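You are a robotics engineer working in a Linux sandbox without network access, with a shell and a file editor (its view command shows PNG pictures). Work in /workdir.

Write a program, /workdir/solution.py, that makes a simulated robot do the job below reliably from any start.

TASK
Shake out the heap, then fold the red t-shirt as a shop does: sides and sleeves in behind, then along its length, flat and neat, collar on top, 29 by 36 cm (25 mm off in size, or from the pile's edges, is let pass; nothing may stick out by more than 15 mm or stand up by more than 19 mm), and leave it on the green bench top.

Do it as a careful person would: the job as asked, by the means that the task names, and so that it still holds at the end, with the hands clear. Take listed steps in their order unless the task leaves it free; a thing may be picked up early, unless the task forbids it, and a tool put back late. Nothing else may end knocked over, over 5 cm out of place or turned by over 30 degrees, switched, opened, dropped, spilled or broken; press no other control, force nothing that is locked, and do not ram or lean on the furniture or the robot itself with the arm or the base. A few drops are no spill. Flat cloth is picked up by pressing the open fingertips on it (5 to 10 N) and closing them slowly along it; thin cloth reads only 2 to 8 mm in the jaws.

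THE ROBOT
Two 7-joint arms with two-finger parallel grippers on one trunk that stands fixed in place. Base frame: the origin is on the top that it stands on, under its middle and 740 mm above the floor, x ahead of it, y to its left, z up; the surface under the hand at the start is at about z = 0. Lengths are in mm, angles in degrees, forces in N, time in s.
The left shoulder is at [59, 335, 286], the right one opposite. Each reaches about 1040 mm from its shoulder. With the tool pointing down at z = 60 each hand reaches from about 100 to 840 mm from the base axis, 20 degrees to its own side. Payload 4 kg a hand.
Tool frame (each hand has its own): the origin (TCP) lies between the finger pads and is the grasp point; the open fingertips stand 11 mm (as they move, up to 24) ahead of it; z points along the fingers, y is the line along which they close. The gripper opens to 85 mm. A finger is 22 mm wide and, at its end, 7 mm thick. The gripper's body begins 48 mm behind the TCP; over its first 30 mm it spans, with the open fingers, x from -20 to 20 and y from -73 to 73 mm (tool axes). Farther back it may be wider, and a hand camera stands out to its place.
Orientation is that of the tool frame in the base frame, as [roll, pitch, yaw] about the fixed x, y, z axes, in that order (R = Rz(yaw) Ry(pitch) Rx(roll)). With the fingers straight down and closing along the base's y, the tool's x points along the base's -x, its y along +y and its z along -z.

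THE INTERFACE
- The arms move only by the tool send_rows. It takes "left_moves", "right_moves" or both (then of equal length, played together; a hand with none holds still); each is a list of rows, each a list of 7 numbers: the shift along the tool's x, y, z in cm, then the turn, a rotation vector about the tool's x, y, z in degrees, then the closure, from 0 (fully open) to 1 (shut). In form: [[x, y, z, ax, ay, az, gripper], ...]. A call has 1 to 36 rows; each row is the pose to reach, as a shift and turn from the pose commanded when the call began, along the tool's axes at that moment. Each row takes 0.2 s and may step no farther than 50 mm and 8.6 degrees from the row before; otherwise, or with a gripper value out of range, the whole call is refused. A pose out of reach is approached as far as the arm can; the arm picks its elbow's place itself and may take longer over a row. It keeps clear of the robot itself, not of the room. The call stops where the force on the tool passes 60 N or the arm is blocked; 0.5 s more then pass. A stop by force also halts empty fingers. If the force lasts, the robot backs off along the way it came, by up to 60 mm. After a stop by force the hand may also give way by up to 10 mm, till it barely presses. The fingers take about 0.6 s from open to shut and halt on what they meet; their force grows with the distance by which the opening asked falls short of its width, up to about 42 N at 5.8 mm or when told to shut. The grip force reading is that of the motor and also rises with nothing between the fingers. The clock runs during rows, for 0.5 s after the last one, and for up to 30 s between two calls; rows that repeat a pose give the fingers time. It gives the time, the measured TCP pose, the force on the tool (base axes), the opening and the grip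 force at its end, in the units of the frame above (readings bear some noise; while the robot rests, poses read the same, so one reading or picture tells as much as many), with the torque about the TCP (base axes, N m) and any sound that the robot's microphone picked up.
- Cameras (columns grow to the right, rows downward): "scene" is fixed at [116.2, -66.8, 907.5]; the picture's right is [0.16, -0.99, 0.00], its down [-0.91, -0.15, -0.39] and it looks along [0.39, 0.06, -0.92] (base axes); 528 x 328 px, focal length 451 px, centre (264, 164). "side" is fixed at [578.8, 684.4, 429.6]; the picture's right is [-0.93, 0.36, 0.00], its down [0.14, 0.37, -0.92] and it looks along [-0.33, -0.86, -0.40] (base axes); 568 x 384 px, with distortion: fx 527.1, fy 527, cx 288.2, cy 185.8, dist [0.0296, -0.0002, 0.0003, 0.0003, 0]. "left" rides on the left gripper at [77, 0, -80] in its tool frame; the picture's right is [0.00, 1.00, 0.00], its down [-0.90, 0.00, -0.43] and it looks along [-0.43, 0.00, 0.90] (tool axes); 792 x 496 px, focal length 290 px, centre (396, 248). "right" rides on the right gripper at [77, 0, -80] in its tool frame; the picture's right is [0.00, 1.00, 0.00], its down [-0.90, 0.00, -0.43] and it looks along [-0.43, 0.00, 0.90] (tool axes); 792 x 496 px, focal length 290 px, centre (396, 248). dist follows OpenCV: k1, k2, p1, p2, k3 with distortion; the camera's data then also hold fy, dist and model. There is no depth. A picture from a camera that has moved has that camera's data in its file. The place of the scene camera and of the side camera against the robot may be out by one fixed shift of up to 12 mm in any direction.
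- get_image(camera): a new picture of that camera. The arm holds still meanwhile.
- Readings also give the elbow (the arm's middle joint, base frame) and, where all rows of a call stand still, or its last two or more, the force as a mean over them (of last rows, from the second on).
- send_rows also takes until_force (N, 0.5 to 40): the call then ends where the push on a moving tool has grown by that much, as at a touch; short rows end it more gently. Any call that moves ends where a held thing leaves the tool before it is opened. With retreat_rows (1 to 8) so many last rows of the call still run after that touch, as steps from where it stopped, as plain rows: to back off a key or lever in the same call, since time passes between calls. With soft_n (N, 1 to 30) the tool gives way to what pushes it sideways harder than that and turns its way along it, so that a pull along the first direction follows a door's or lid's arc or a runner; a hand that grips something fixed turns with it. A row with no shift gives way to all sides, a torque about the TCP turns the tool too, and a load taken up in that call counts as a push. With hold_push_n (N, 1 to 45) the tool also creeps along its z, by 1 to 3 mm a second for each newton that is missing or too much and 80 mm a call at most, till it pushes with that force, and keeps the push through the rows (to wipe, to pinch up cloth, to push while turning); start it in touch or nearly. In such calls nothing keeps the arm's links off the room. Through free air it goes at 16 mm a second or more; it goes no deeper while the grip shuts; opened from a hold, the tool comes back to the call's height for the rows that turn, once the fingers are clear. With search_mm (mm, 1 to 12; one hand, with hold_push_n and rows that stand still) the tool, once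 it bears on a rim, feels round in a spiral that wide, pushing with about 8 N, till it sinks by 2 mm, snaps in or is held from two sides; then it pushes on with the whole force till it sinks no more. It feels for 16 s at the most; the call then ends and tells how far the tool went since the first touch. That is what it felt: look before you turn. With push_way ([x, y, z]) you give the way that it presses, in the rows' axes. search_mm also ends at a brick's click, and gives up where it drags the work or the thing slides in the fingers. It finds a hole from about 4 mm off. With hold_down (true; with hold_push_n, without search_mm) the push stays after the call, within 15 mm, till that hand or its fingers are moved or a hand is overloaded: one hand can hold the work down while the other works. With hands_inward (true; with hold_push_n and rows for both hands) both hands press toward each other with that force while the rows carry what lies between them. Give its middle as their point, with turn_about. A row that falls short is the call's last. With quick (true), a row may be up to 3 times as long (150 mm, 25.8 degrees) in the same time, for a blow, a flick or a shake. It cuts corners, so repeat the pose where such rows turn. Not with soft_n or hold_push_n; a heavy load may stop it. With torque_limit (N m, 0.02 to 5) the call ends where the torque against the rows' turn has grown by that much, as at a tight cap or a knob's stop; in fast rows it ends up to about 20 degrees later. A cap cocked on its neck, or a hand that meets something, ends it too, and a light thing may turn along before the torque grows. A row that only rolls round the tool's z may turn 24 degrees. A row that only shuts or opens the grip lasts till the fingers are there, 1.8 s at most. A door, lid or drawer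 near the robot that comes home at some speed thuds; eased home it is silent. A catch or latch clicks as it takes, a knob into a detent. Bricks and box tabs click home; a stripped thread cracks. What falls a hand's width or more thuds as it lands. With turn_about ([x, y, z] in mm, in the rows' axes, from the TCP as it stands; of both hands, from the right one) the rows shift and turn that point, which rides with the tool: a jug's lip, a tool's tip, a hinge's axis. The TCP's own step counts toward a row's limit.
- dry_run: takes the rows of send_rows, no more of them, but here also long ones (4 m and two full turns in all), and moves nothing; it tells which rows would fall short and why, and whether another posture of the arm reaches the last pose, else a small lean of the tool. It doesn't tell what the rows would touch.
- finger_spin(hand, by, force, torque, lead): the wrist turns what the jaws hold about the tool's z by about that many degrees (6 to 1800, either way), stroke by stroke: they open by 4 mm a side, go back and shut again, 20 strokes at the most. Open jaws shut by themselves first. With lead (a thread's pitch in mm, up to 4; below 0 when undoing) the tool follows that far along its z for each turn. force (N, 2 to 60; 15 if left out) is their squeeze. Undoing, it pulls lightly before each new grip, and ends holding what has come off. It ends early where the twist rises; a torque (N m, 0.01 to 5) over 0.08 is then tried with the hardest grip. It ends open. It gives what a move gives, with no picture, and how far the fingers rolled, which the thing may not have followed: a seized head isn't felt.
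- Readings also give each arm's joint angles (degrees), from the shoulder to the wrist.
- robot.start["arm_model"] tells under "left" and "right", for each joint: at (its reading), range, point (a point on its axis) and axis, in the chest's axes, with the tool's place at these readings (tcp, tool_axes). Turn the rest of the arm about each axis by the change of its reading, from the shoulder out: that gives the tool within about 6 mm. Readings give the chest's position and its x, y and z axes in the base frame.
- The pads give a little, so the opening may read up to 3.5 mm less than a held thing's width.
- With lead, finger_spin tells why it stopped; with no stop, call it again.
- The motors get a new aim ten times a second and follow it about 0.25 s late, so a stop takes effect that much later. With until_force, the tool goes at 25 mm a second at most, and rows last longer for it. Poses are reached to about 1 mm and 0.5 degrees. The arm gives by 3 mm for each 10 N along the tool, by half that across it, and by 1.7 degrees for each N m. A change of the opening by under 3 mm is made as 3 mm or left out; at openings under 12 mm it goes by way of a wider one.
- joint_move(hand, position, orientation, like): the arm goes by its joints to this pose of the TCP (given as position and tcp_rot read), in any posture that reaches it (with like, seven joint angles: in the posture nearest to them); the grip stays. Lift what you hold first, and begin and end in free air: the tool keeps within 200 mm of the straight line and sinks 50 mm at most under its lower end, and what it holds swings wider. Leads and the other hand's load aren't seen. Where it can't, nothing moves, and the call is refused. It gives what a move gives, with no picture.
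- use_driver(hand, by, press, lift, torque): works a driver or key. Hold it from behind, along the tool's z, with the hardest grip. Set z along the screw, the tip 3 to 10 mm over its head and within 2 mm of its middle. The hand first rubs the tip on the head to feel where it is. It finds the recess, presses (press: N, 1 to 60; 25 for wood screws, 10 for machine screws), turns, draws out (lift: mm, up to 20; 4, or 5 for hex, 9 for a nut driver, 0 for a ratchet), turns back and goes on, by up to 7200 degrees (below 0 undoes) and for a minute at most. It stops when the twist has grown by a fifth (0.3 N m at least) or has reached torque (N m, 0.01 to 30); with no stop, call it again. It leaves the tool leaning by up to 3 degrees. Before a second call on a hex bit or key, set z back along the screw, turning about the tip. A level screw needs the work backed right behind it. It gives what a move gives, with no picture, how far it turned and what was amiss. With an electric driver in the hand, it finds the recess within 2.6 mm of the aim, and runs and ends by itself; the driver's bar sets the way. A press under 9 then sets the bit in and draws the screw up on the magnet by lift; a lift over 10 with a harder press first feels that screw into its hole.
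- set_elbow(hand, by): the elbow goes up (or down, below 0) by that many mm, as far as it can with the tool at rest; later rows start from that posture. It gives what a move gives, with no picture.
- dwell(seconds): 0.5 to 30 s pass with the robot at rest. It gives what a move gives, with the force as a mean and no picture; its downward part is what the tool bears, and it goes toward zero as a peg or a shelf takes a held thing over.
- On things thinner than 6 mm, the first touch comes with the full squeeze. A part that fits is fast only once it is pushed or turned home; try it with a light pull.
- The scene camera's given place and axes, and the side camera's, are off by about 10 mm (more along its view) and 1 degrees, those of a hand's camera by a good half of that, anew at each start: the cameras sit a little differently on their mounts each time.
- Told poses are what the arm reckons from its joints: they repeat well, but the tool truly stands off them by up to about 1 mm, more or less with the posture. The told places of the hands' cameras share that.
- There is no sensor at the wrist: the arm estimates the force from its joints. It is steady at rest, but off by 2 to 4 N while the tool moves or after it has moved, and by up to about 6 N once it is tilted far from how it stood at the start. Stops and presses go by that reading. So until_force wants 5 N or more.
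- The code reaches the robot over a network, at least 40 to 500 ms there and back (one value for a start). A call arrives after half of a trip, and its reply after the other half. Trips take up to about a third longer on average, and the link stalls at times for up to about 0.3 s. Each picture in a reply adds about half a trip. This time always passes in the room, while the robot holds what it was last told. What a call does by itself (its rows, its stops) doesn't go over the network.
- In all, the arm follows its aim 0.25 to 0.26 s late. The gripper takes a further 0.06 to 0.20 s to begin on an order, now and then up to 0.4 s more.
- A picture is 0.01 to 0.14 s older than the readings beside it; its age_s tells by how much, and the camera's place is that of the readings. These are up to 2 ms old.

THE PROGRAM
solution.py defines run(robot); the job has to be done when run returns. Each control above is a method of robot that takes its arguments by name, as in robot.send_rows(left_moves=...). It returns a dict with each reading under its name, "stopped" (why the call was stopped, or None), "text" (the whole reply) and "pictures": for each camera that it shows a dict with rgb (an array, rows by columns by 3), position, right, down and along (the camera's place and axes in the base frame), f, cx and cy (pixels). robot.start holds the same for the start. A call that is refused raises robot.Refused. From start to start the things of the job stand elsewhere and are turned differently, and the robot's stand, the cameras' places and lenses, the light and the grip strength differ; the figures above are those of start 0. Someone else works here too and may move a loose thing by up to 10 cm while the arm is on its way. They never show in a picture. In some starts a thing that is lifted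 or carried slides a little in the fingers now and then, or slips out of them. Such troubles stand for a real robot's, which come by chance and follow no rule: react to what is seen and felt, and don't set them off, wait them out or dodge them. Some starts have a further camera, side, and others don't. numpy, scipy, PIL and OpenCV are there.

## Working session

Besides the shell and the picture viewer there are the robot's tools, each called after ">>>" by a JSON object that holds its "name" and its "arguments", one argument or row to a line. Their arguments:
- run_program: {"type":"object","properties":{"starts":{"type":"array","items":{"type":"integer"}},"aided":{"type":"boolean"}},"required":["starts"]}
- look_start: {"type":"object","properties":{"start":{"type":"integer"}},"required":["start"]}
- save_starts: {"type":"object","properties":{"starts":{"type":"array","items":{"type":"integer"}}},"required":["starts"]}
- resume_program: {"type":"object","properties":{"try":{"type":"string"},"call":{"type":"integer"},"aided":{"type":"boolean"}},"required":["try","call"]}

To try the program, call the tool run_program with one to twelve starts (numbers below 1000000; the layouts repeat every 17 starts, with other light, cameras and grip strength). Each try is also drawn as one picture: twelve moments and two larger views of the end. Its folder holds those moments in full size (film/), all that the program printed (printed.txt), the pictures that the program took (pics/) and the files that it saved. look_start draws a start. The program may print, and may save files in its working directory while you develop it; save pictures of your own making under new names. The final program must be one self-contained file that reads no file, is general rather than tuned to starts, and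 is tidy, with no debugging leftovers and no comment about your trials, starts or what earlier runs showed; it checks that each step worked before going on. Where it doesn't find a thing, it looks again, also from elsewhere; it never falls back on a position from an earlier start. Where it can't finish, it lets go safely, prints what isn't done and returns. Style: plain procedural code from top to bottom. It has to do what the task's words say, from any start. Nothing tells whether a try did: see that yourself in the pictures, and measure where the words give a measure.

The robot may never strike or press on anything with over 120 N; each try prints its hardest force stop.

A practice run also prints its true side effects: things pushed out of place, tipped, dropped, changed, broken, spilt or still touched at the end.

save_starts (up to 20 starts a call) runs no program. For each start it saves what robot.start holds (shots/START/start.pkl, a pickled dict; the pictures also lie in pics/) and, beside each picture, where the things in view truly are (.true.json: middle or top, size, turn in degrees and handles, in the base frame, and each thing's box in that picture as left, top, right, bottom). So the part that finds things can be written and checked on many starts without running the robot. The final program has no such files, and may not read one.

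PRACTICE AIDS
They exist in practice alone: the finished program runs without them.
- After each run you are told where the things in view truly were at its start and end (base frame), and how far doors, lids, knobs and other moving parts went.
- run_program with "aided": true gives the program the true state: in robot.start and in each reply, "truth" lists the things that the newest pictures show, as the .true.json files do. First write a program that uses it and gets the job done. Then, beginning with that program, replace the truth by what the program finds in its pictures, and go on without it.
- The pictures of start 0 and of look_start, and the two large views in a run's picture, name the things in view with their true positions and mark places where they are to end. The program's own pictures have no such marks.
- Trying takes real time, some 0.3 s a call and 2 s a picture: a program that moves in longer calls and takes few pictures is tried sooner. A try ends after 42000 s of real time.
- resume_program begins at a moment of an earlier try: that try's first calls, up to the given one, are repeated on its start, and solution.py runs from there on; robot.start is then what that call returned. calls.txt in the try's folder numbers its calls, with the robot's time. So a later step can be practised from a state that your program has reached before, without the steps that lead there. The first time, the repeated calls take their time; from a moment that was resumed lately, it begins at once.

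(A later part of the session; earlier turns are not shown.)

```bash
cd /workdir; ls runs | tail -20; wc -l src/*; for s in 2 5 9 11 12 13; do echo "=========== $s"; grep -E '^(frame|shift|=====|TROUBLE|chord|fit|edge|side|strip|pile|neck)' runs/010_start$s/log.txt | cut -c1-220; done
```

```text
007_start5
007_start9
008_start0
008_start11
008_start16
008_start2
008_start5
008_start9
009_start0
009_start11
009_start16
009_start2
009_start5
009_start9
010_start11
010_start12
010_start13
010_start2
010_start5
010_start9
  297 src/a_motion.py
  233 src/b_vision.py
  236 src/c_shirt.py
  165 src/d_hands.py
  297 src/e_steps.py
   49 src/z_dev.py
 1277 total
=========== 2
frame 1 {'cost': 31, 'origin': [170, -160], 'angle': 0, 'depth': 530}
frame -1 {'cost': 37, 'origin': [138, -184], 'angle': 0, 'depth': 560}
===== heap 17.2
chord 328 True
chord 574 True
===== spread 105.5
fit [(1184, np.float64(0.94), [141, 407, 127]), (260, np.float64(0.44), [78, 430, -178]), (331, np.float64(0.57), [293, -126, -273])]
neck -0.006
side 1 0.66 0.0 turn -174
side -1 1.0 0.0 turn 30
===== hung 151.6
fit [(780, np.float64(0.73), [176, 348, 251]), (511, np.float64(0.53), [114, 537, -43]), (653, np.float64(0.61), [332, 150, -395])]
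edge [-31, 14] bow 32 share 0.73
neck 0.064
side 1 0.0 0.0 turn -179
side -1 1.0 1.0 turn 1
===== hung 187.2
fit [(1463, np.float64(1.0), [179, 316, 194]), (751, np.float64(0.66), [332, 151, -449]), (373, np.float64(0.47), [118, 521, -91])]
edge [6, 10] bow 2 share 1.0
neck -0.009
===== strip 211.6
strip [668, 284] [16, 2] [5, 3]
===== pile 240.9
pile [318, 304] [2, 6] [4, 2]
=========== 5
frame 1 {'cost': 37, 'origin': [210, -112], 'angle': 0, 'depth': 490}
frame -1 {'cost': 35, 'origin': [218, 104], 'angle': 0, 'depth': 480}
===== heap 18.5
chord 318 False
chord 505 True
chord 606 True
===== spread 151.7
fit [(1422, np.float64(0.99), [49, 548, -94]), (315, np.float64(0.4), [102, 646, 276]), (321, np.float64(0.48), [244, -22, 321])]
neck 0.013
side 1 1.0 0.0 turn -35
side -1 0.81 0.0 turn 158
TROUBLE the arms can't do it from here
===== heap 157.2
chord 464 True
chord 566 True
=========== 9
frame 1 {'cost': 28, 'origin': [178, -160], 'angle': 0, 'depth': 520}
frame -1 {'cost': 32, 'origin': [138, -184], 'angle': 0, 'depth': 560}
===== heap 18.7
chord 313 False
chord 557 False
===== spread 113.6
fit [(946, np.float64(0.9), [335, 88, -497]), (702, np.float64(0.72), [180, 229, 159]), (500, np.float64(0.56), [46, 438, -337])]
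neck -0.03
side 1 1.0 1.0 turn 26
side -1 0.0 1.0 turn 176
===== hung 147.2
fit [(517, np.float64(0.64), [331, -46, -409]), (417, np.float64(0.53), [46, 328, -260]), (293, np.float64(0.59), [158, 100, -92])]
chord 624 True
===== spread 210.9
fit [(1312, np.float64(0.95), [145, 425, 135]), (531, np.float64(0.65), [298, -77, -307]), (29, np.float64(0.27), [38, 386, -368])]
neck 0.071
side 1 1.0 0.0 turn -171
side -1 1.0 0.0 turn 27
=========== 11
frame 1 {'cost': 30, 'origin': [170, -160], 'angle': 0, 'depth': 530}
frame -1 {'cost': 36, 'origin': [138, -184], 'angle': 0, 'depth': 560}
===== heap 17.5
chord 631 True
===== spread 76.4
fit [(1501, np.float64(1.0), [129, 526, 115]), (261, np.float64(0.41), [66, 484, -191]), (158, np.float64(0.34), [13, 168, -452])]
neck -0.014
side 1 0.98 0.0 turn -150
side -1 1.0 0.0 turn 42
===== hung 114.5
fit [(1329, np.float64(0.91), [182, 318, 227]), (715, np.float64(0.65), [335, 182, -425]), (466, np.float64(0.5), [113, 558, -52])]
edge [9, -22] bow 11 share 0.91
neck 0.056
side 1 0.0 0.72 turn -178
side -1 1.0 1.0 turn 0
===== hung 147.2
fit [(1476, np.float64(1.0), [179, 324, 191]), (729, np.float64(0.66), [333, 156, -456]), (340, np.float64(0.46), [115, 534, -97])]
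edge [3, 11] bow 3 share 1.0
neck -0.004
===== strip 168.5
strip [672, 296] [16, 2] [7, 2]
===== pile 208.2
pile [334, 307] [2, 2] [4, 2]
=========== 12
frame 1 {'cost': 38, 'origin': [138, 200], 'angle': 0, 'depth': 560}
frame -1 {'cost': 38, 'origin': [138, 200], 'angle': 0, 'depth': 560}
===== heap 21.1
chord 443 True
chord 645 True
===== spread 126.0
fit [(1485, np.float64(1.0), [49, 486, -51]), (277, np.float64(0.42), [115, 444, 281]), (192, np.float64(0.38), [140, 383, 373])]
neck -0.032
side 1 1.0 0.0 turn -43
side -1 1.0 0.0 turn 154
===== hung 168.6
fit [(1319, np.float64(0.94), [1, 289, -185]), (770, np.float64(0.68), [207, 127, 461]), (423, np.float64(0.48), [68, 512, 98])]
edge [3, 19] bow 6 share 0.94
neck 0.001
===== strip 194.1
strip [657, 300] [18, 2] [26, 16]
===== pile 230.1
pile [343, 322] [3, 11] [19, 9]
=========== 13
frame 1 {'cost': 61, 'origin': [130, -184], 'angle': 0, 'depth': 470}
frame -1 {'cost': 61, 'origin': [130, -184], 'angle': 0, 'depth': 470}
===== heap 17.3
chord 327 False
chord 612 True
===== spread 107.4
fit [(1482, np.float64(1.0), [50, 477, -430]), (258, np.float64(0.41), [114, 436, -109]), (172, np.float64(0.37), [141, 369, -4])]
neck 0.071
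side 1 1.0 0.0 turn -40
side -1 0.98 0.0 turn 154
===== hung 149.3
fit [(1460, np.float64(1.0), [354, 254, -583]), (795, np.float64(0.69), [201, 164, 74]), (323, np.float64(0.43), [63, 514, -332])]
edge [11, -56] bow 5 share 1.0
neck -0.008
side 1 1.0 0.98 turn 5
side -1 0.0 0.96 turn -173
===== hung 182.2
fit [(1441, np.float64(1.0), [0, 270, -537]), (779, np.float64(0.69), [207, 116, 110]), (349, np.float64(0.46), [62, 486, -251])]
edge [21, 17] bow 12 share 1.0
neck 0.055
===== strip 201.1
strip [667, 286] [18, 4] [18, 11]
shift [127, -184] -3 to [317, -14] 1 22
===== strip 224.3
strip [660, 294] [20, 6] [15, 7]
shift [294, -33] 3 to [323, -1] 3 90
TROUBLE the arms can't do it from here
===== heap 232.1
chord 636 True
```

```bash
cd /workdir; cat src/a_motion.py src/b_vision.py
```

```text
"""Shake out a heaped t-shirt and fold it as a shop does, with two arms and their hand cameras."""
import itertools

import cv2
import numpy as np
from scipy.optimize import least_squares
from scipy.spatial import cKDTree
from scipy.spatial.transform import Rotation as Rot

HANDS = ("left", "right")
OTHER = {"left": "right", "right": "left"}
SIDE = {"left": 1, "right": -1}
UPPER_ARM, FOREARM, WRIST_TO_TIPS, SHOULDER_HEIGHT = 420.8, 314.3, 331.0, 286.0
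# Balls that cover a gripper, its camera and the wrist: tool x, y, z and radius.
HAND_BALLS = np.array([[0, 0, 8, 14], [0, 45, -60, 28], [0, -45, -60, 28], [0, 0, -100, 44], [80, 0, -82, 22],
                       [-45, 0, -110, 24], [55, 24, -155, 26], [55, -24, -155, 26], [0, 0, -170, 46],
                       [0, 0, -240, 52], [0, 0, -310, 56]], float)
ARM_RADII = np.r_[HAND_BALLS[:, 3], 50, 50, 50, 58, 52, 52, 52]

# What is known of the robot and the room, and the last readings.
W = {}


class Trouble(Exception):
    """A step did not work out."""


class OutOfReach(Trouble):
    """A step can't be done where the shirt lies."""


def unit(v):
    return np.asarray(v, float) / max(np.linalg.norm(v), 1e-9)


def heading(v):
    return np.degrees(np.arctan2(v[1], v[0]))


def direction(angle):
    return np.array([np.cos(np.radians(angle)), np.sin(np.radians(angle))])


def axes_of(angle):
    """Rows: the direction at this angle, and the one to its left."""
    return np.array([direction(angle), direction(angle + 90)])


def wrap(angle):
    return (angle + 180) % 360 - 180


def at(xy, z):
    return np.array([xy[0], xy[1], z], float)


# ---------------------------------------------------------------- arms
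# A hand's state: the place of its fingertips (3), the way in which its camera stands out (yaw), the opening,
# and its lean (2) beyond the tilt that the arm needs at that place.

def load_arms(start):
    W["arm"], W["shoulder"], W["state"] = {}, {}, {}
    chest = np.array(start["chest position"], float)
    for hand in HANDS:
        model = start["arm_model"][hand]
        axes = np.array([unit(a) for a in model["axis"]])
        points = np.array(model["point"]) + chest
        W["arm"][hand] = dict(at=np.array(model["at"]), limits=np.array(model["range"]).T, axes=axes, points=points,
                              skew=np.array([np.cross(np.eye(3), a) for a in axes]), tcp=model["tcp"] + chest,
                              tool=Rot.from_matrix(np.array(model["tool_axes"]).T).as_matrix())
        W["shoulder"][hand] = points[0, :2]
        sync(hand)


def forward(hand, q):
    """Tool place and axes, and the joints' places and axes, for a stack of postures."""
    arm = W["arm"][hand]
    a = np.radians(q - arm["at"])[..., None, None]
    turns = np.eye(3) + np.sin(a) * arm["skew"] + (1 - np.cos(a)) * (arm["skew"] @ arm["skew"])
    links = np.diff(np.vstack([arm["points"], arm["tcp"]]), axis=0)
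    for j in range(1, 7):
        turns[:, j] = turns[:, j - 1] @ turns[:, j]
    ends = arm["points"][0] + np.cumsum((turns @ links[..., None])[..., 0], axis=1)
    joints = np.concatenate([np.broadcast_to(arm["points"][0], (len(q), 1, 3)), ends[:, :6]], axis=1)
    return ends[:, 6], turns[:, 6] @ arm["tool"], joints, (turns @ arm["axes"][..., None])[..., 0]


def cover(place, turn, joints):
    shoulder, elbow, wrist = joints[:, 1:2], joints[:, 3:4], joints[:, 5:6]
    return np.concatenate([place[:, None] + HAND_BALLS[:, :3] @ turn.transpose(0, 2, 1),
                           wrist + (elbow - wrist) * np.array([.25, .5, .75, 1])[:, None],
                           elbow + (shoulder - elbow) * np.array([.25, .5, .75])[:, None]], axis=1)


def follow(hand, places, turns):
    """Postures that the arm takes along several paths, the balls that cover it, and how far it falls short."""
    low, high = W["arm"][hand]["limits"]
    q = np.tile(np.array(W["reply"][hand + "_joint angles"], float), (len(places), 1))
    place, turn, joints, axes = forward(hand, q)
    postures, balls, short = [], [], []
    for k in range(places.shape[1]):
        for step in range(3):
            d = turns[:, k] @ turn.transpose(0, 2, 1)
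            error = np.c_[(places[:, k] - place) / 300, (d - d.transpose(0, 2, 1))[:, [2, 0, 1], [1, 2, 0]] / 2]
            if step == 2:
                break
            jac = np.concatenate([np.cross(axes, place[:, None] - joints) / 300, axes], axis=2)
            jac = jac * ((q > low) & (q < high) | (step == 0))[..., None]
            dq = jac @ np.linalg.solve(jac.transpose(0, 2, 1) @ jac + 1e-3 * np.eye(6), error[..., None])
            q = np.clip(q + np.clip(np.degrees(dq[..., 0]), -25, 25), low, high)
            place, turn, joints, axes = forward(hand, q)
        postures.append(q)
        balls.append(cover(place, turn, joints))
        short.append(300 * np.linalg.norm(error, axis=1))
    return np.stack(postures, 1), np.stack(balls, 1), np.stack(short, 1)


def tilt_for(hand, places):
    """The least tilt of the fingers (a rotation vector) that leaves the arm at ease and the wrist off the wall."""
    out = places[:, :2] - W["shoulder"][hand]
    reach = np.linalg.norm(out, axis=1)[:, None]
    tilts = np.arange(-35, 120, 1.0)
    a = reach - WRIST_TO_TIPS * np.sin(np.radians(tilts))
    b = places[:, 2:] + WRIST_TO_TIPS * np.cos(np.radians(tilts)) - SHOULDER_HEIGHT
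    span = np.hypot(a, b)
    bend = np.arccos(np.clip((span ** 2 - UPPER_ARM ** 2 - FOREARM ** 2) / (2 * UPPER_ARM * FOREARM), -1, 1))
    lift = np.arctan2(a, b) - np.arctan2(FOREARM * np.sin(bend), UPPER_ARM + FOREARM * np.cos(bend))
    wrist = 180 - tilts - np.degrees(lift + bend)
    strain = ((np.maximum(span - 700, 0) / 3) ** 2 + (np.maximum(275 - span, 0) / 3) ** 2
              + np.maximum(wrist - 100, 0) ** 2 + np.maximum(12 - wrist, 0) ** 2 + (np.maximum(90 - a, 0) / 10) ** 2)
    cost = strain + 2 * np.abs(tilts)
    weight = np.exp(cost.min(1, keepdims=True) - cost)
    tilt = np.c_[out[:, 1], -out[:, 0]] / reach * ((weight * tilts).sum(1) / weight.sum(1))[:, None]
    if "bench" in W:
        back, left = W["bench"]["axes"]
        need = np.clip((places[:, :2] @ back - W["bench"]["wall"] + 130) / 3, -90, 32)
        tilt -= np.maximum(need + tilt @ left, 0)[:, None] * left
    return tilt


def tips_ahead(opening):
    """How far the fingertips stand ahead of the TCP."""
    return 11 + 53 * (np.cos(np.arcsin((opening / 2 - 5.1) / 57)) - 0.755)


def tips_offset(turns, opening):
    """From the TCP to the middle between the fingertips, taken at the height of their lowest corner."""
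    axes = turns.as_matrix()
    sag = 8 * np.abs(axes[..., 2, 0:1]) + opening / 2 * np.abs(axes[..., 2, 1:2])
    return axes[..., 2] * tips_ahead(opening) - sag * [0, 0, 1]


def tool_poses(hand, states):
    lean = np.c_[tilt_for(hand, states[:, :3]) + states[:, 5:7], np.zeros(len(states))]
    upright = Rot.from_euler("xz", np.c_[np.full(len(states), 180), states[:, 3]], degrees=True)
    turns = Rot.from_rotvec(lean, degrees=True) * upright
    return states[:, :3] - tips_offset(turns, states[:, 4:5]), turns


def azimuth(hand, place):
    return heading(np.asarray(place[:2]) - W["shoulder"][hand])


def sync(hand):
    """Take the hand's state from its readings."""
    reply, arm = W["reply"], W["arm"][hand]
    turn = Rot.from_euler("xyz", reply[hand + "_tcp_rot"], degrees=True)
    z = turn.apply([0, 0, 1])
    opening = W["state"][hand][4] if hand in W["state"] else min(reply[hand + "_gripper_width"], 85)
    place = reply[hand + "_position"] + tips_offset(turn, opening)
    lean = unit(np.cross([0, 0, -1], z)) * np.degrees(np.arccos(np.clip(-z[2], -1, 1)))
    yaw = heading((Rot.from_rotvec(-lean, degrees=True) * turn).apply([1, 0, 0]))
    near = azimuth(hand, place) - reply[hand + "_joint angles"][6] * arm["axes"][6] @ arm["tool"][:, 2]
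    W["state"][hand] = np.r_[place, near + wrap(yaw - near), opening, lean[:2] - tilt_for(hand, place[None])[0]]


def place_of(hand):
    return W["state"][hand][:3].copy()


def pose(place=None, yaw=None, opening=None, lean=None):
    """A hand's goal; what is left out stays as it is."""
    goal = np.full(7, np.nan)
    for part, value in ((slice(0, 3), place), (3, yaw), (4, opening), (slice(5, 7), lean)):
        if value is not None:
            goal[part] = value
    return goal


def trace(ways, quick=False, parts=12):
    """Row by row states of both hands through waypoints: dicts of goals by hand, maybe with speed and rows."""
    now = W["state"]
    rows = {hand: [] for hand in HANDS}
    fine = np.linspace(0, 1, parts + 1)
    for way in ways:
        goal = {hand: np.where(np.isnan(way[hand]), now[hand], way[hand]) if hand in way else now[hand]
                for hand in HANDS}
        need = np.full(parts, way.get("rows", 1) / parts)
        for hand in HANDS:
            if hand in way:
                places, turns = tool_poses(hand, now[hand] + fine[:, None] * (goal[hand] - now[hand]))
                angles = np.degrees((turns[:-1].inv() * turns[1:]).magnitude())
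                lengths = np.linalg.norm(np.diff(places, axis=0), axis=1)
                need = np.maximum(need, np.maximum(angles / (20 if quick else 7.4),
                                                   5 * lengths / way.get("speed", 235)))
        clock = np.r_[0, np.cumsum(need)]
        count = int(np.ceil(clock[-1] - 0.02))
        shares = np.interp(np.arange(1, count + 1) * clock[-1] / count, clock, fine)
        for hand in HANDS:
            rows[hand].append(now[hand] + shares[:, None] * (goal[hand] - now[hand]))
        now = goal
    return {hand: np.vstack(rows[hand]) for hand in HANDS}


def room_gaps(balls):
    """Least clearance between an arm and the walls, the things past the bench's end, the post and the arms' feet."""
    x, y, z = balls[..., 0], balls[..., 1], balls[..., 2]
    gaps = np.hypot(x + 0.2 * np.maximum(z - 90, 0), y) - np.where(z < 150, 65, 25)
    for foot in W["shoulder"].values():
        apart = np.hypot(np.hypot(x - foot[0], y - foot[1]), np.maximum(z - SHOULDER_HEIGHT, 0)) - 50
        gaps[..., :-3] = np.minimum(gaps, apart)[..., :-3]
    gaps[..., 1:] = np.minimum(gaps, z)[..., 1:]
    if "bench" in W:
        bench = W["bench"]
        back, left = np.moveaxis(balls[..., :2] @ bench["axes"].T, -1, 0)
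        gaps = np.minimum(gaps, np.minimum(bench["wall"] - back, left - bench["right"]))
        for past, height in ((80, 100), (200, 350)):
            gaps = np.minimum(gaps, np.hypot(np.maximum(bench["left"] + past - left, 0), np.maximum(z - height, 0)))
    return (gaps - ARM_RADII).min(-1)


def rehearse(traces):
    """For each trace, how badly (in mm) it would fall short, pass a joint's end or come too near to something,
    and how far the elbows would have drifted sideways by its end."""
    length = max(len(t["left"]) for t in traces)
    risk, drift, body = np.zeros(len(traces)), np.zeros(len(traces)), {}
    for hand in HANDS:
        states = np.stack([np.vstack([t[hand]] + [t[hand][-1:]] * (length - len(t[hand]))) for t in traces])
        if (states == W["state"][hand]).all():
            states = states[:, :1]
        distinct, index = np.unique(states.reshape(-1, 7), axis=0, return_inverse=True)
        places, turns = tool_poses(hand, distinct)
        index = index.reshape(len(traces), -1)
        q, body[hand], short = follow(hand, places[index], turns.as_matrix()[index])
        low, high = W["arm"][hand]["limits"]
        risk += np.maximum(short - 4, 0).max(1) + np.maximum(4 - np.minimum(q - low, high - q), 0).max((1, 2))
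        risk += np.maximum(14 - room_gaps(body[hand]), 0).max(1)
        drift += np.abs(q[:, -1, 2])
    apart = np.linalg.norm(body["left"][:, :, :, None] - body["right"][:, :, None], axis=-1)
    return risk + np.maximum(16 - (apart - ARM_RADII[:, None] - ARM_RADII).min((1, 2, 3)), 0), drift


def play(rows, **options):
    """Send a trace; it is trouble if it doesn't run to its end."""
    hands = [hand for hand in HANDS if (rows[hand] != W["state"][hand]).any()] or ["left"]
    for first in range(0, len(rows["left"]), 36):
        call, ends = {}, {}
        for hand in hands:
            states = rows[hand][first:first + 36]
            places, turns = tool_poses(hand, np.vstack([W["state"][hand], states]))
            back = turns[0].inv()
            call[hand + "_moves"] = np.c_[back.apply(places[1:] - places[0]) / 10,
                                          (back * turns[1:]).as_rotvec(degrees=True),
                                          np.clip(1 - states[:, 4] / 85, 0, 1)].tolist()
            ends[hand] = states[-1].copy(), places[-1]
        reply = W["reply"] = W["robot"].send_rows(**call, **options)
        missed = 0
        for hand, (state, place) in ends.items():
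            if not reply["stopped"]:
                W["state"][hand] = state
            elif reply[hand + "_gripper_width"] > 16 or W["state"][hand][4] > 0:
                W["state"][hand][4] = min(reply[hand + "_gripper_width"], 85)
            miss = np.linalg.norm(place - reply[hand + "_position"])
            missed = max(missed, miss)
            if reply["stopped"] or miss > 15 or miss > 5 and state[2] > 100 and state[4] > 0:
                sync(hand)
        report(call, options, missed)  #DEV
        if reply["stopped"] or missed > 30:
            raise Trouble(reply["stopped"] or "an arm fell short")


def move(*ways, quick=False):
    rows = trace(ways, quick, 96)
    risk = rehearse([rows])[0][0]
    log("risk", round(risk), why(rows)) if risk > 0 else None  #DEV
    if risk > 25:
        raise Trouble("the way is not free")
    play(rows, **({"quick": True} if quick else {}))


def choose(plans, extra=0, limit=25):
    """The index of the best of several lists of waypoints; None if none is free enough."""
    traces = [trace(ways) for ways in plans]
    risk, drift = rehearse(traces)
    best = int(np.argmin(6 * risk + 0.15 * drift + [len(t["left"]) for t in traces] + np.asarray(extra)))
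    log("choose", best, "of", len(plans), "risk", round(risk[best]), "rows", len(traces[best]["left"]), why(traces[best]) if risk[best] else "")  #DEV
    return best if risk[best] <= limit else None


# ---------------------------------------------------------------- pictures

CELL = 2.0
CORNER = np.array([-400.0, -1100.0])
GRID = np.stack(np.meshgrid(CORNER[0] + CELL * np.arange(700), CORNER[1] + CELL * np.arange(1100), indexing="ij"),
                -1).astype(np.float32)


def shoot(camera):
    return labelled(W["robot"].get_image(camera=camera)["pictures"][camera], camera)


def labelled(picture, camera):
    """A picture with its camera's name and the pixels that the hand's own fingers leave free."""
    free = np.ones(np.shape(picture["rgb"])[:2], np.uint8)
    if camera in HANDS:
        half, tips = W["state"][camera][4] / 2, tips_ahead(W["state"][camera][4]) + 4
        for side in (1, -1):
            finger = np.array([(-14, half - 5, tips), (-14, half + 11, tips), (14, half - 5, tips - 10),
                               (16, half + 27, -24), (22, half + 60, -50), (40, half - 12, -40)]) * [1, side, 1]
            seen = (finger - [77, 0, -80]) @ np.array([[0, 1, 0], [-0.902, 0, -0.431], [-0.431, 0, 0.902]]).T
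            pixels = [picture["cx"], picture["cy"]] + picture["f"] * seen[:, :2] / seen[:, 2:]
            cv2.fillConvexPoly(free, cv2.convexHull(pixels.astype(np.int32)), 0)
        free[int(picture["cy"] + 0.74 * picture["f"]):] = 0
    return dict(picture, name=camera, free=free > 0)


def camera_of(picture, fix=None):
    """The camera's place and its axes (columns), set right by what the survey found."""
    axes = np.array([picture[k] for k in ("right", "down", "along")], float).T
    if fix is None:
        fix = W["fix"].get(picture["name"], np.zeros(6))
    return picture["position"] + axes @ fix[:3], axes @ Rot.from_rotvec(fix[3:], degrees=True).as_matrix()


def to_bench(picture, pixels, fix=None):
    """Where the rays through these pixels meet the bench top, and how long they are."""
    place, axes = camera_of(picture, fix)
    rays = np.c_[(pixels + 0.5 - [picture["cx"], picture["cy"]]) / picture["f"], np.ones(len(pixels))] @ axes.T
    depth = place[2] / np.maximum(-rays[:, 2], 0.05)
    return place[:2] + rays[:, :2] * depth[:, None], depth * np.linalg.norm(rays, axis=1)


def sample(picture, image, points, height):
    """An image's values at points of a level plane; zero where the camera doesn't see them."""
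    place, axes = camera_of(picture)
    seen = points @ axes[:2].astype(np.float32) + ((at((0, 0), height) - place) @ axes).astype(np.float32)
    scale = np.float32(picture["f"]) / np.maximum(seen[..., 2], 1e-3)
    return cv2.remap(image, (seen[..., 0] * scale + np.float32(picture["cx"] - 0.5)).clip(-9, 9999),
                     (seen[..., 1] * scale + np.float32(picture["cy"] - 0.5)).clip(-9, 9999), cv2.INTER_LINEAR)


def colours(picture):
    """Masks of the red cloth, the green top and brown wood."""
    rgb = cv2.GaussianBlur(np.asarray(picture["rgb"], np.float32), (0, 0), 0.7) + 4
    red, blue = np.log(rgb[..., 0] / rgb[..., 1]), np.log(rgb[..., 2] / rgb[..., 1])
    if picture["name"] not in W["cast"]:
        greenish = (red < -0.1) & (blue < -0.05) & (rgb[..., 1] > 35) & picture["free"]
        if greenish.sum() > 2000:
            W["cast"][picture["name"]] = np.median(red[greenish]), np.median(blue[greenish])
    top_red, top_blue = W["cast"].get(picture["name"], (-0.35, -0.3))
    red, blue = red - top_red, blue - top_blue
    warm = (red > 0.65) & picture["free"]
    cloth = warm & (blue > -0.16)
    return cloth, (red < 0.14) & (np.abs(blue) < 0.16) & (rgb[..., 1] > 20) & picture["free"], warm & ~cloth


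def cell_of(points):
    index = np.round((np.asarray(points) - CORNER) / CELL).astype(int)
    return index[..., 0].clip(0, GRID.shape[0] - 1), index[..., 1].clip(0, GRID.shape[1] - 1)


def disc(radius):
    return cv2.getStructuringElement(cv2.MORPH_ELLIPSE, (2 * int(radius / CELL) + 1,) * 2)


def evidence(pictures):
    """For each cell of the bench and each picture, how much it shows cloth and how much bare top."""
    cloth, bare = [], []
    for picture in pictures:
        red, green, wood = colours(picture)
        both = sample(picture, np.dstack([red, green, wood]).astype(np.float32), GRID, 2.0)
        cloth.append(both[..., 0])
        bare.append(both[..., 1] + both[..., 2])
    return np.array(cloth), np.array(bare)


def shirt_mask(pictures, footprint=False):
    """The shirt as seen from above; with footprint, only where no picture shows the bare top."""
    cloth, bare = evidence(pictures)
    if footprint:
        mask = (cloth.max(0) > 0.5) & (bare.max(0) < 0.5)
    else:
        near = np.array([1 / np.maximum(((GRID - np.float32(p["position"][:2])) ** 2).sum(-1) + p["position"][2] ** 2,
                                        1) ** 2 for p in pictures])
        mask = (((cloth - bare) * near).sum(0) > 0) & (cloth.max(0) > 0.3)
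    mask = cv2.morphologyEx((mask & W["area"]).astype(np.uint8), cv2.MORPH_OPEN, disc(3))
    count, labels, stats, _ = cv2.connectedComponentsWithStats(cv2.morphologyEx(mask, cv2.MORPH_CLOSE, disc(4)))
    on_bench = np.bincount(labels[W["top"]], minlength=count)[1:]
    if count < 2 or on_bench.max() * CELL ** 2 < 1000:
        return None
    outer = cv2.findContours((labels == 1 + on_bench.argmax()).astype(np.uint8), cv2.RETR_EXTERNAL,
                             cv2.CHAIN_APPROX_NONE)[0]
    return cv2.drawContours(np.zeros_like(mask), outer, 0, 1, -1)


def outline_of(mask):
    contour = max(cv2.findContours(mask, cv2.RETR_EXTERNAL, cv2.CHAIN_APPROX_NONE)[0], key=len)
    return CORNER + CELL * contour[:, 0, ::-1]


# ---------------------------------------------------------------- the room

def green_rim(picture):
    """Pixels on the rim of the green top, the rim's direction at each, and some pixels from its inside."""
    green = cv2.morphologyEx(colours(picture)[1].astype(np.uint8), cv2.MORPH_OPEN, np.ones((7, 7)))
    count, labels, stats, _ = cv2.connectedComponentsWithStats(green)
    green = ((stats[:, cv2.CC_STAT_AREA] > 5000)[labels] & (green > 0)).astype(np.uint8)
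    rim = cv2.morphologyEx(green, cv2.MORPH_GRADIENT, np.ones((3, 3)))
    rim &= cv2.erode(picture["free"].astype(np.uint8), np.ones((13, 13)), borderValue=0)
    rows, columns = [index[::5] for index in np.nonzero(rim)]
    slope = np.gradient(cv2.GaussianBlur(green.astype(np.float32), (0, 0), 4))
    along = np.c_[slope[0][rows, columns], -slope[1][rows, columns]]
    along /= np.maximum(np.linalg.norm(along, axis=1, keepdims=True), 1e-9)
    return np.c_[columns, rows].astype(float), along, 4.0 * np.argwhere(green[::4, ::4])[:, ::-1]


def fit_bench(pictures):
    """Fit a rectangle to the green top, and with it the small errors of the two hand cameras."""
    rims, alongs, _ = zip(*[green_rim(p) for p in pictures])
    rim, length = map(np.concatenate, zip(*[to_bench(p, r) for p, r in zip(pictures, rims)]))
    step = np.vstack([to_bench(p, r + a)[0] for p, r, a in zip(pictures, rims, alongs)]) - rim
    outward, weight = np.degrees(np.arctan2(step[:, 0], -step[:, 1])), 600 / length * (length < 1400)

    def edges(angle):
        """The places of the front, back, right and left edges if the top is turned so, and the votes for them."""
        found = []
        for axis, facing in ((0, 180), (0, 0), (1, -90), (1, 90)):
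            bins = ((rim @ axes_of(angle)[axis] + 2000) / 5).astype(int).clip(0, 800)
            votes = np.bincount(bins, (np.abs(wrap(outward - angle - facing)) < 10) * (weight > 0), 801)
            votes = np.convolve(votes[:800], [1, 2, 3, 3, 3, 2, 1], "same")
            found.append((5 * votes.argmax() - 1997.5, votes.max()))
        return np.array(found).T

    angle = max(np.arange(-45, 45, 1.0), key=lambda angle: edges(angle)[1].sum())
    if np.diff(edges(angle)[0]) @ [1, 0, -1] > 0:
        angle -= 90 * np.sign(angle)
    guess = np.r_[angle, edges(angle)[0], np.zeros(12)]
    spread = np.r_[5, [40] * 4, [4, 4, 9, 0.5, 0.5, 0.5] * 2]
    side = np.abs(wrap(outward[:, None] - angle - [180, 0, -90, 90])).argmin(1)
    weight *= np.abs((outward - angle + 45) % 90 - 45) < 12

    def gaps(x):
        points = np.vstack([to_bench(p, r, x[5:].reshape(2, 6)[HANDS.index(p["name"])])[0]
                            for p, r in zip(pictures, rims)]) @ axes_of(x[0]).T
        return points[np.arange(len(side)), side // 2] - x[1 + side]

    x = guess
    for gate in (25, 12, 6):
        trust = weight * (np.abs(gaps(x)) * weight < gate) / 4
        x = least_squares(lambda x: np.r_[gaps(x) * trust, (x - guess) / spread], x,
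                          loss="soft_l1", f_scale=0.5, x_scale=spread, max_nfev=12).x
    log("bench", x.round(2).tolist(), np.bincount(side[trust > 0]), np.abs(gaps(x)[trust > 0]).mean().round(2))  #DEV
    W["fix"] = dict(zip(HANDS, x[5:].reshape(2, 6)))
    W["bench"] = dict(angle=x[0], axes=axes_of(x[0]), front=x[1], wall=x[2], right=x[3], left=x[4])
    for hand in HANDS:
        sync(hand)


def map_room(pictures):
    """Mark the bench top, and for each cell how far it is from anything on which cloth can't lie."""
    bench = W["bench"]
    back, left = np.moveaxis(GRID @ bench["axes"].T, -1, 0)
    strip = (back > bench["front"]) & (back < bench["wall"]) & (left > bench["right"])
    W["top"], W["area"] = strip & (left < bench["left"]), strip & (left < bench["left"] + 85)
    cloth, bare = evidence(pictures)
    seen = np.max([sample(p, p["free"].astype(np.float32), GRID, 2.0) for p in pictures], axis=0) > 0.5
    free = (((cloth + bare).max(0) > 0.5) | W["top"] & ~seen) & strip & (left < bench["left"] + 60)
    free = cv2.morphologyEx(free.astype(np.uint8), cv2.MORPH_CLOSE, disc(12))
    _, labels, stats, _ = cv2.connectedComponentsWithStats(1 - free)
    free[(stats[:, cv2.CC_STAT_AREA] * CELL ** 2 < 5000)[labels]] = 1
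    for x, y, radius in [(*foot, 50) for foot in W["shoulder"].values()] + [(0, 0, 60)]:
        free[np.hypot(GRID[..., 0] - x, GRID[..., 1] - y) < radius] = 0
    W["room"] = CELL * (cv2.distanceTransform(free, cv2.DIST_L2, 5) - cv2.distanceTransform(1 - free, cv2.DIST_L2, 5))


def raise_elbows():
    """Bring an elbow that has drifted sideways back up."""
    for hand in HANDS:
        angles = W["reply"][hand + "_joint angles"]
        if angles[1] < 5 or abs(angles[2]) > 75:
            out = azimuth(hand, place_of(hand))
            W["reply"] = W["robot"].joint_move(
                hand=hand, position=W["reply"][hand + "_position"], orientation=W["reply"][hand + "_tcp_rot"],
                like=[-out, 18, 0, 58, 0, 98, float(wrap(out - W["state"][hand][3]))])
            log("joint_move", hand, I(angles), I(W["reply"][hand + "_joint angles"]), W["reply"]["clock"])  #DEV
            angles = W["reply"][hand + "_joint angles"]
            sync(hand)
        if abs(angles[2]) > 20 and angles[1] > 11:
            W["reply"] = W["robot"].set_elbow(hand=hand, by=100)
            log("elbow", hand, I(angles), I(W["reply"][hand + "_joint angles"]), W["reply"]["clock"])  #DEV
            sync(hand)


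def survey():
    """Look round from two spots well inside the green top."""
    first = [labelled(p, name) for name, p in W["robot"].start["pictures"].items()]
    green = np.vstack([to_bench(p, green_rim(p)[2])[0] for p in first])
    hull = cv2.convexHull(green[np.linalg.norm(green, axis=1) < 1300].astype(np.float32))
    spots, merits = {}, {}
    for hand in HANDS:
        reach, angle = np.array(list(itertools.product((470, 430, 390, 350), range(-70, 71, 5)))).T
        spots[hand] = W["shoulder"][hand] + (reach * direction(angle)).T
        inside = [cv2.pointPolygonTest(hull, tuple(p), True) for p in spots[hand]]
        merits[hand] = (np.minimum(inside, 170) + 0.2 * reach - 0.3 * np.abs(angle)
                        - 0.03 * np.linalg.norm(spots[hand] - place_of(hand)[:2], axis=1))
    apart = (spots["left"][:, None] - spots["right"]) @ unit(place_of("left") - place_of("right"))[:2]
    merit = merits["left"][:, None] + merits["right"] + np.minimum(apart, 320)
    spots = {hand: spots[hand][k] for hand, k in zip(HANDS, np.unravel_index(merit.argmax(), merit.shape))}
    log("perch", spots)  #DEV
    ahead = np.mean([azimuth(hand, spots[hand]) for hand in HANDS])
    move({hand: pose(at(spots[hand], 250), opening=85, lean=(0, 0)) for hand in HANDS},
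         {hand: pose(yaw=ahead) for hand in HANDS})
    raise_elbows()
    pictures = [p for p in first if p["name"] in HANDS]
    for turn, height in ((80, 380), (-80, 380), (0, 380)):
        move({hand: pose(at(spots[hand], height), ahead + turn) for hand in HANDS})
        pictures += [shoot(hand) for hand in HANDS]
    fit_bench(pictures)
    map_room(pictures)
    return pictures[-6:]
```

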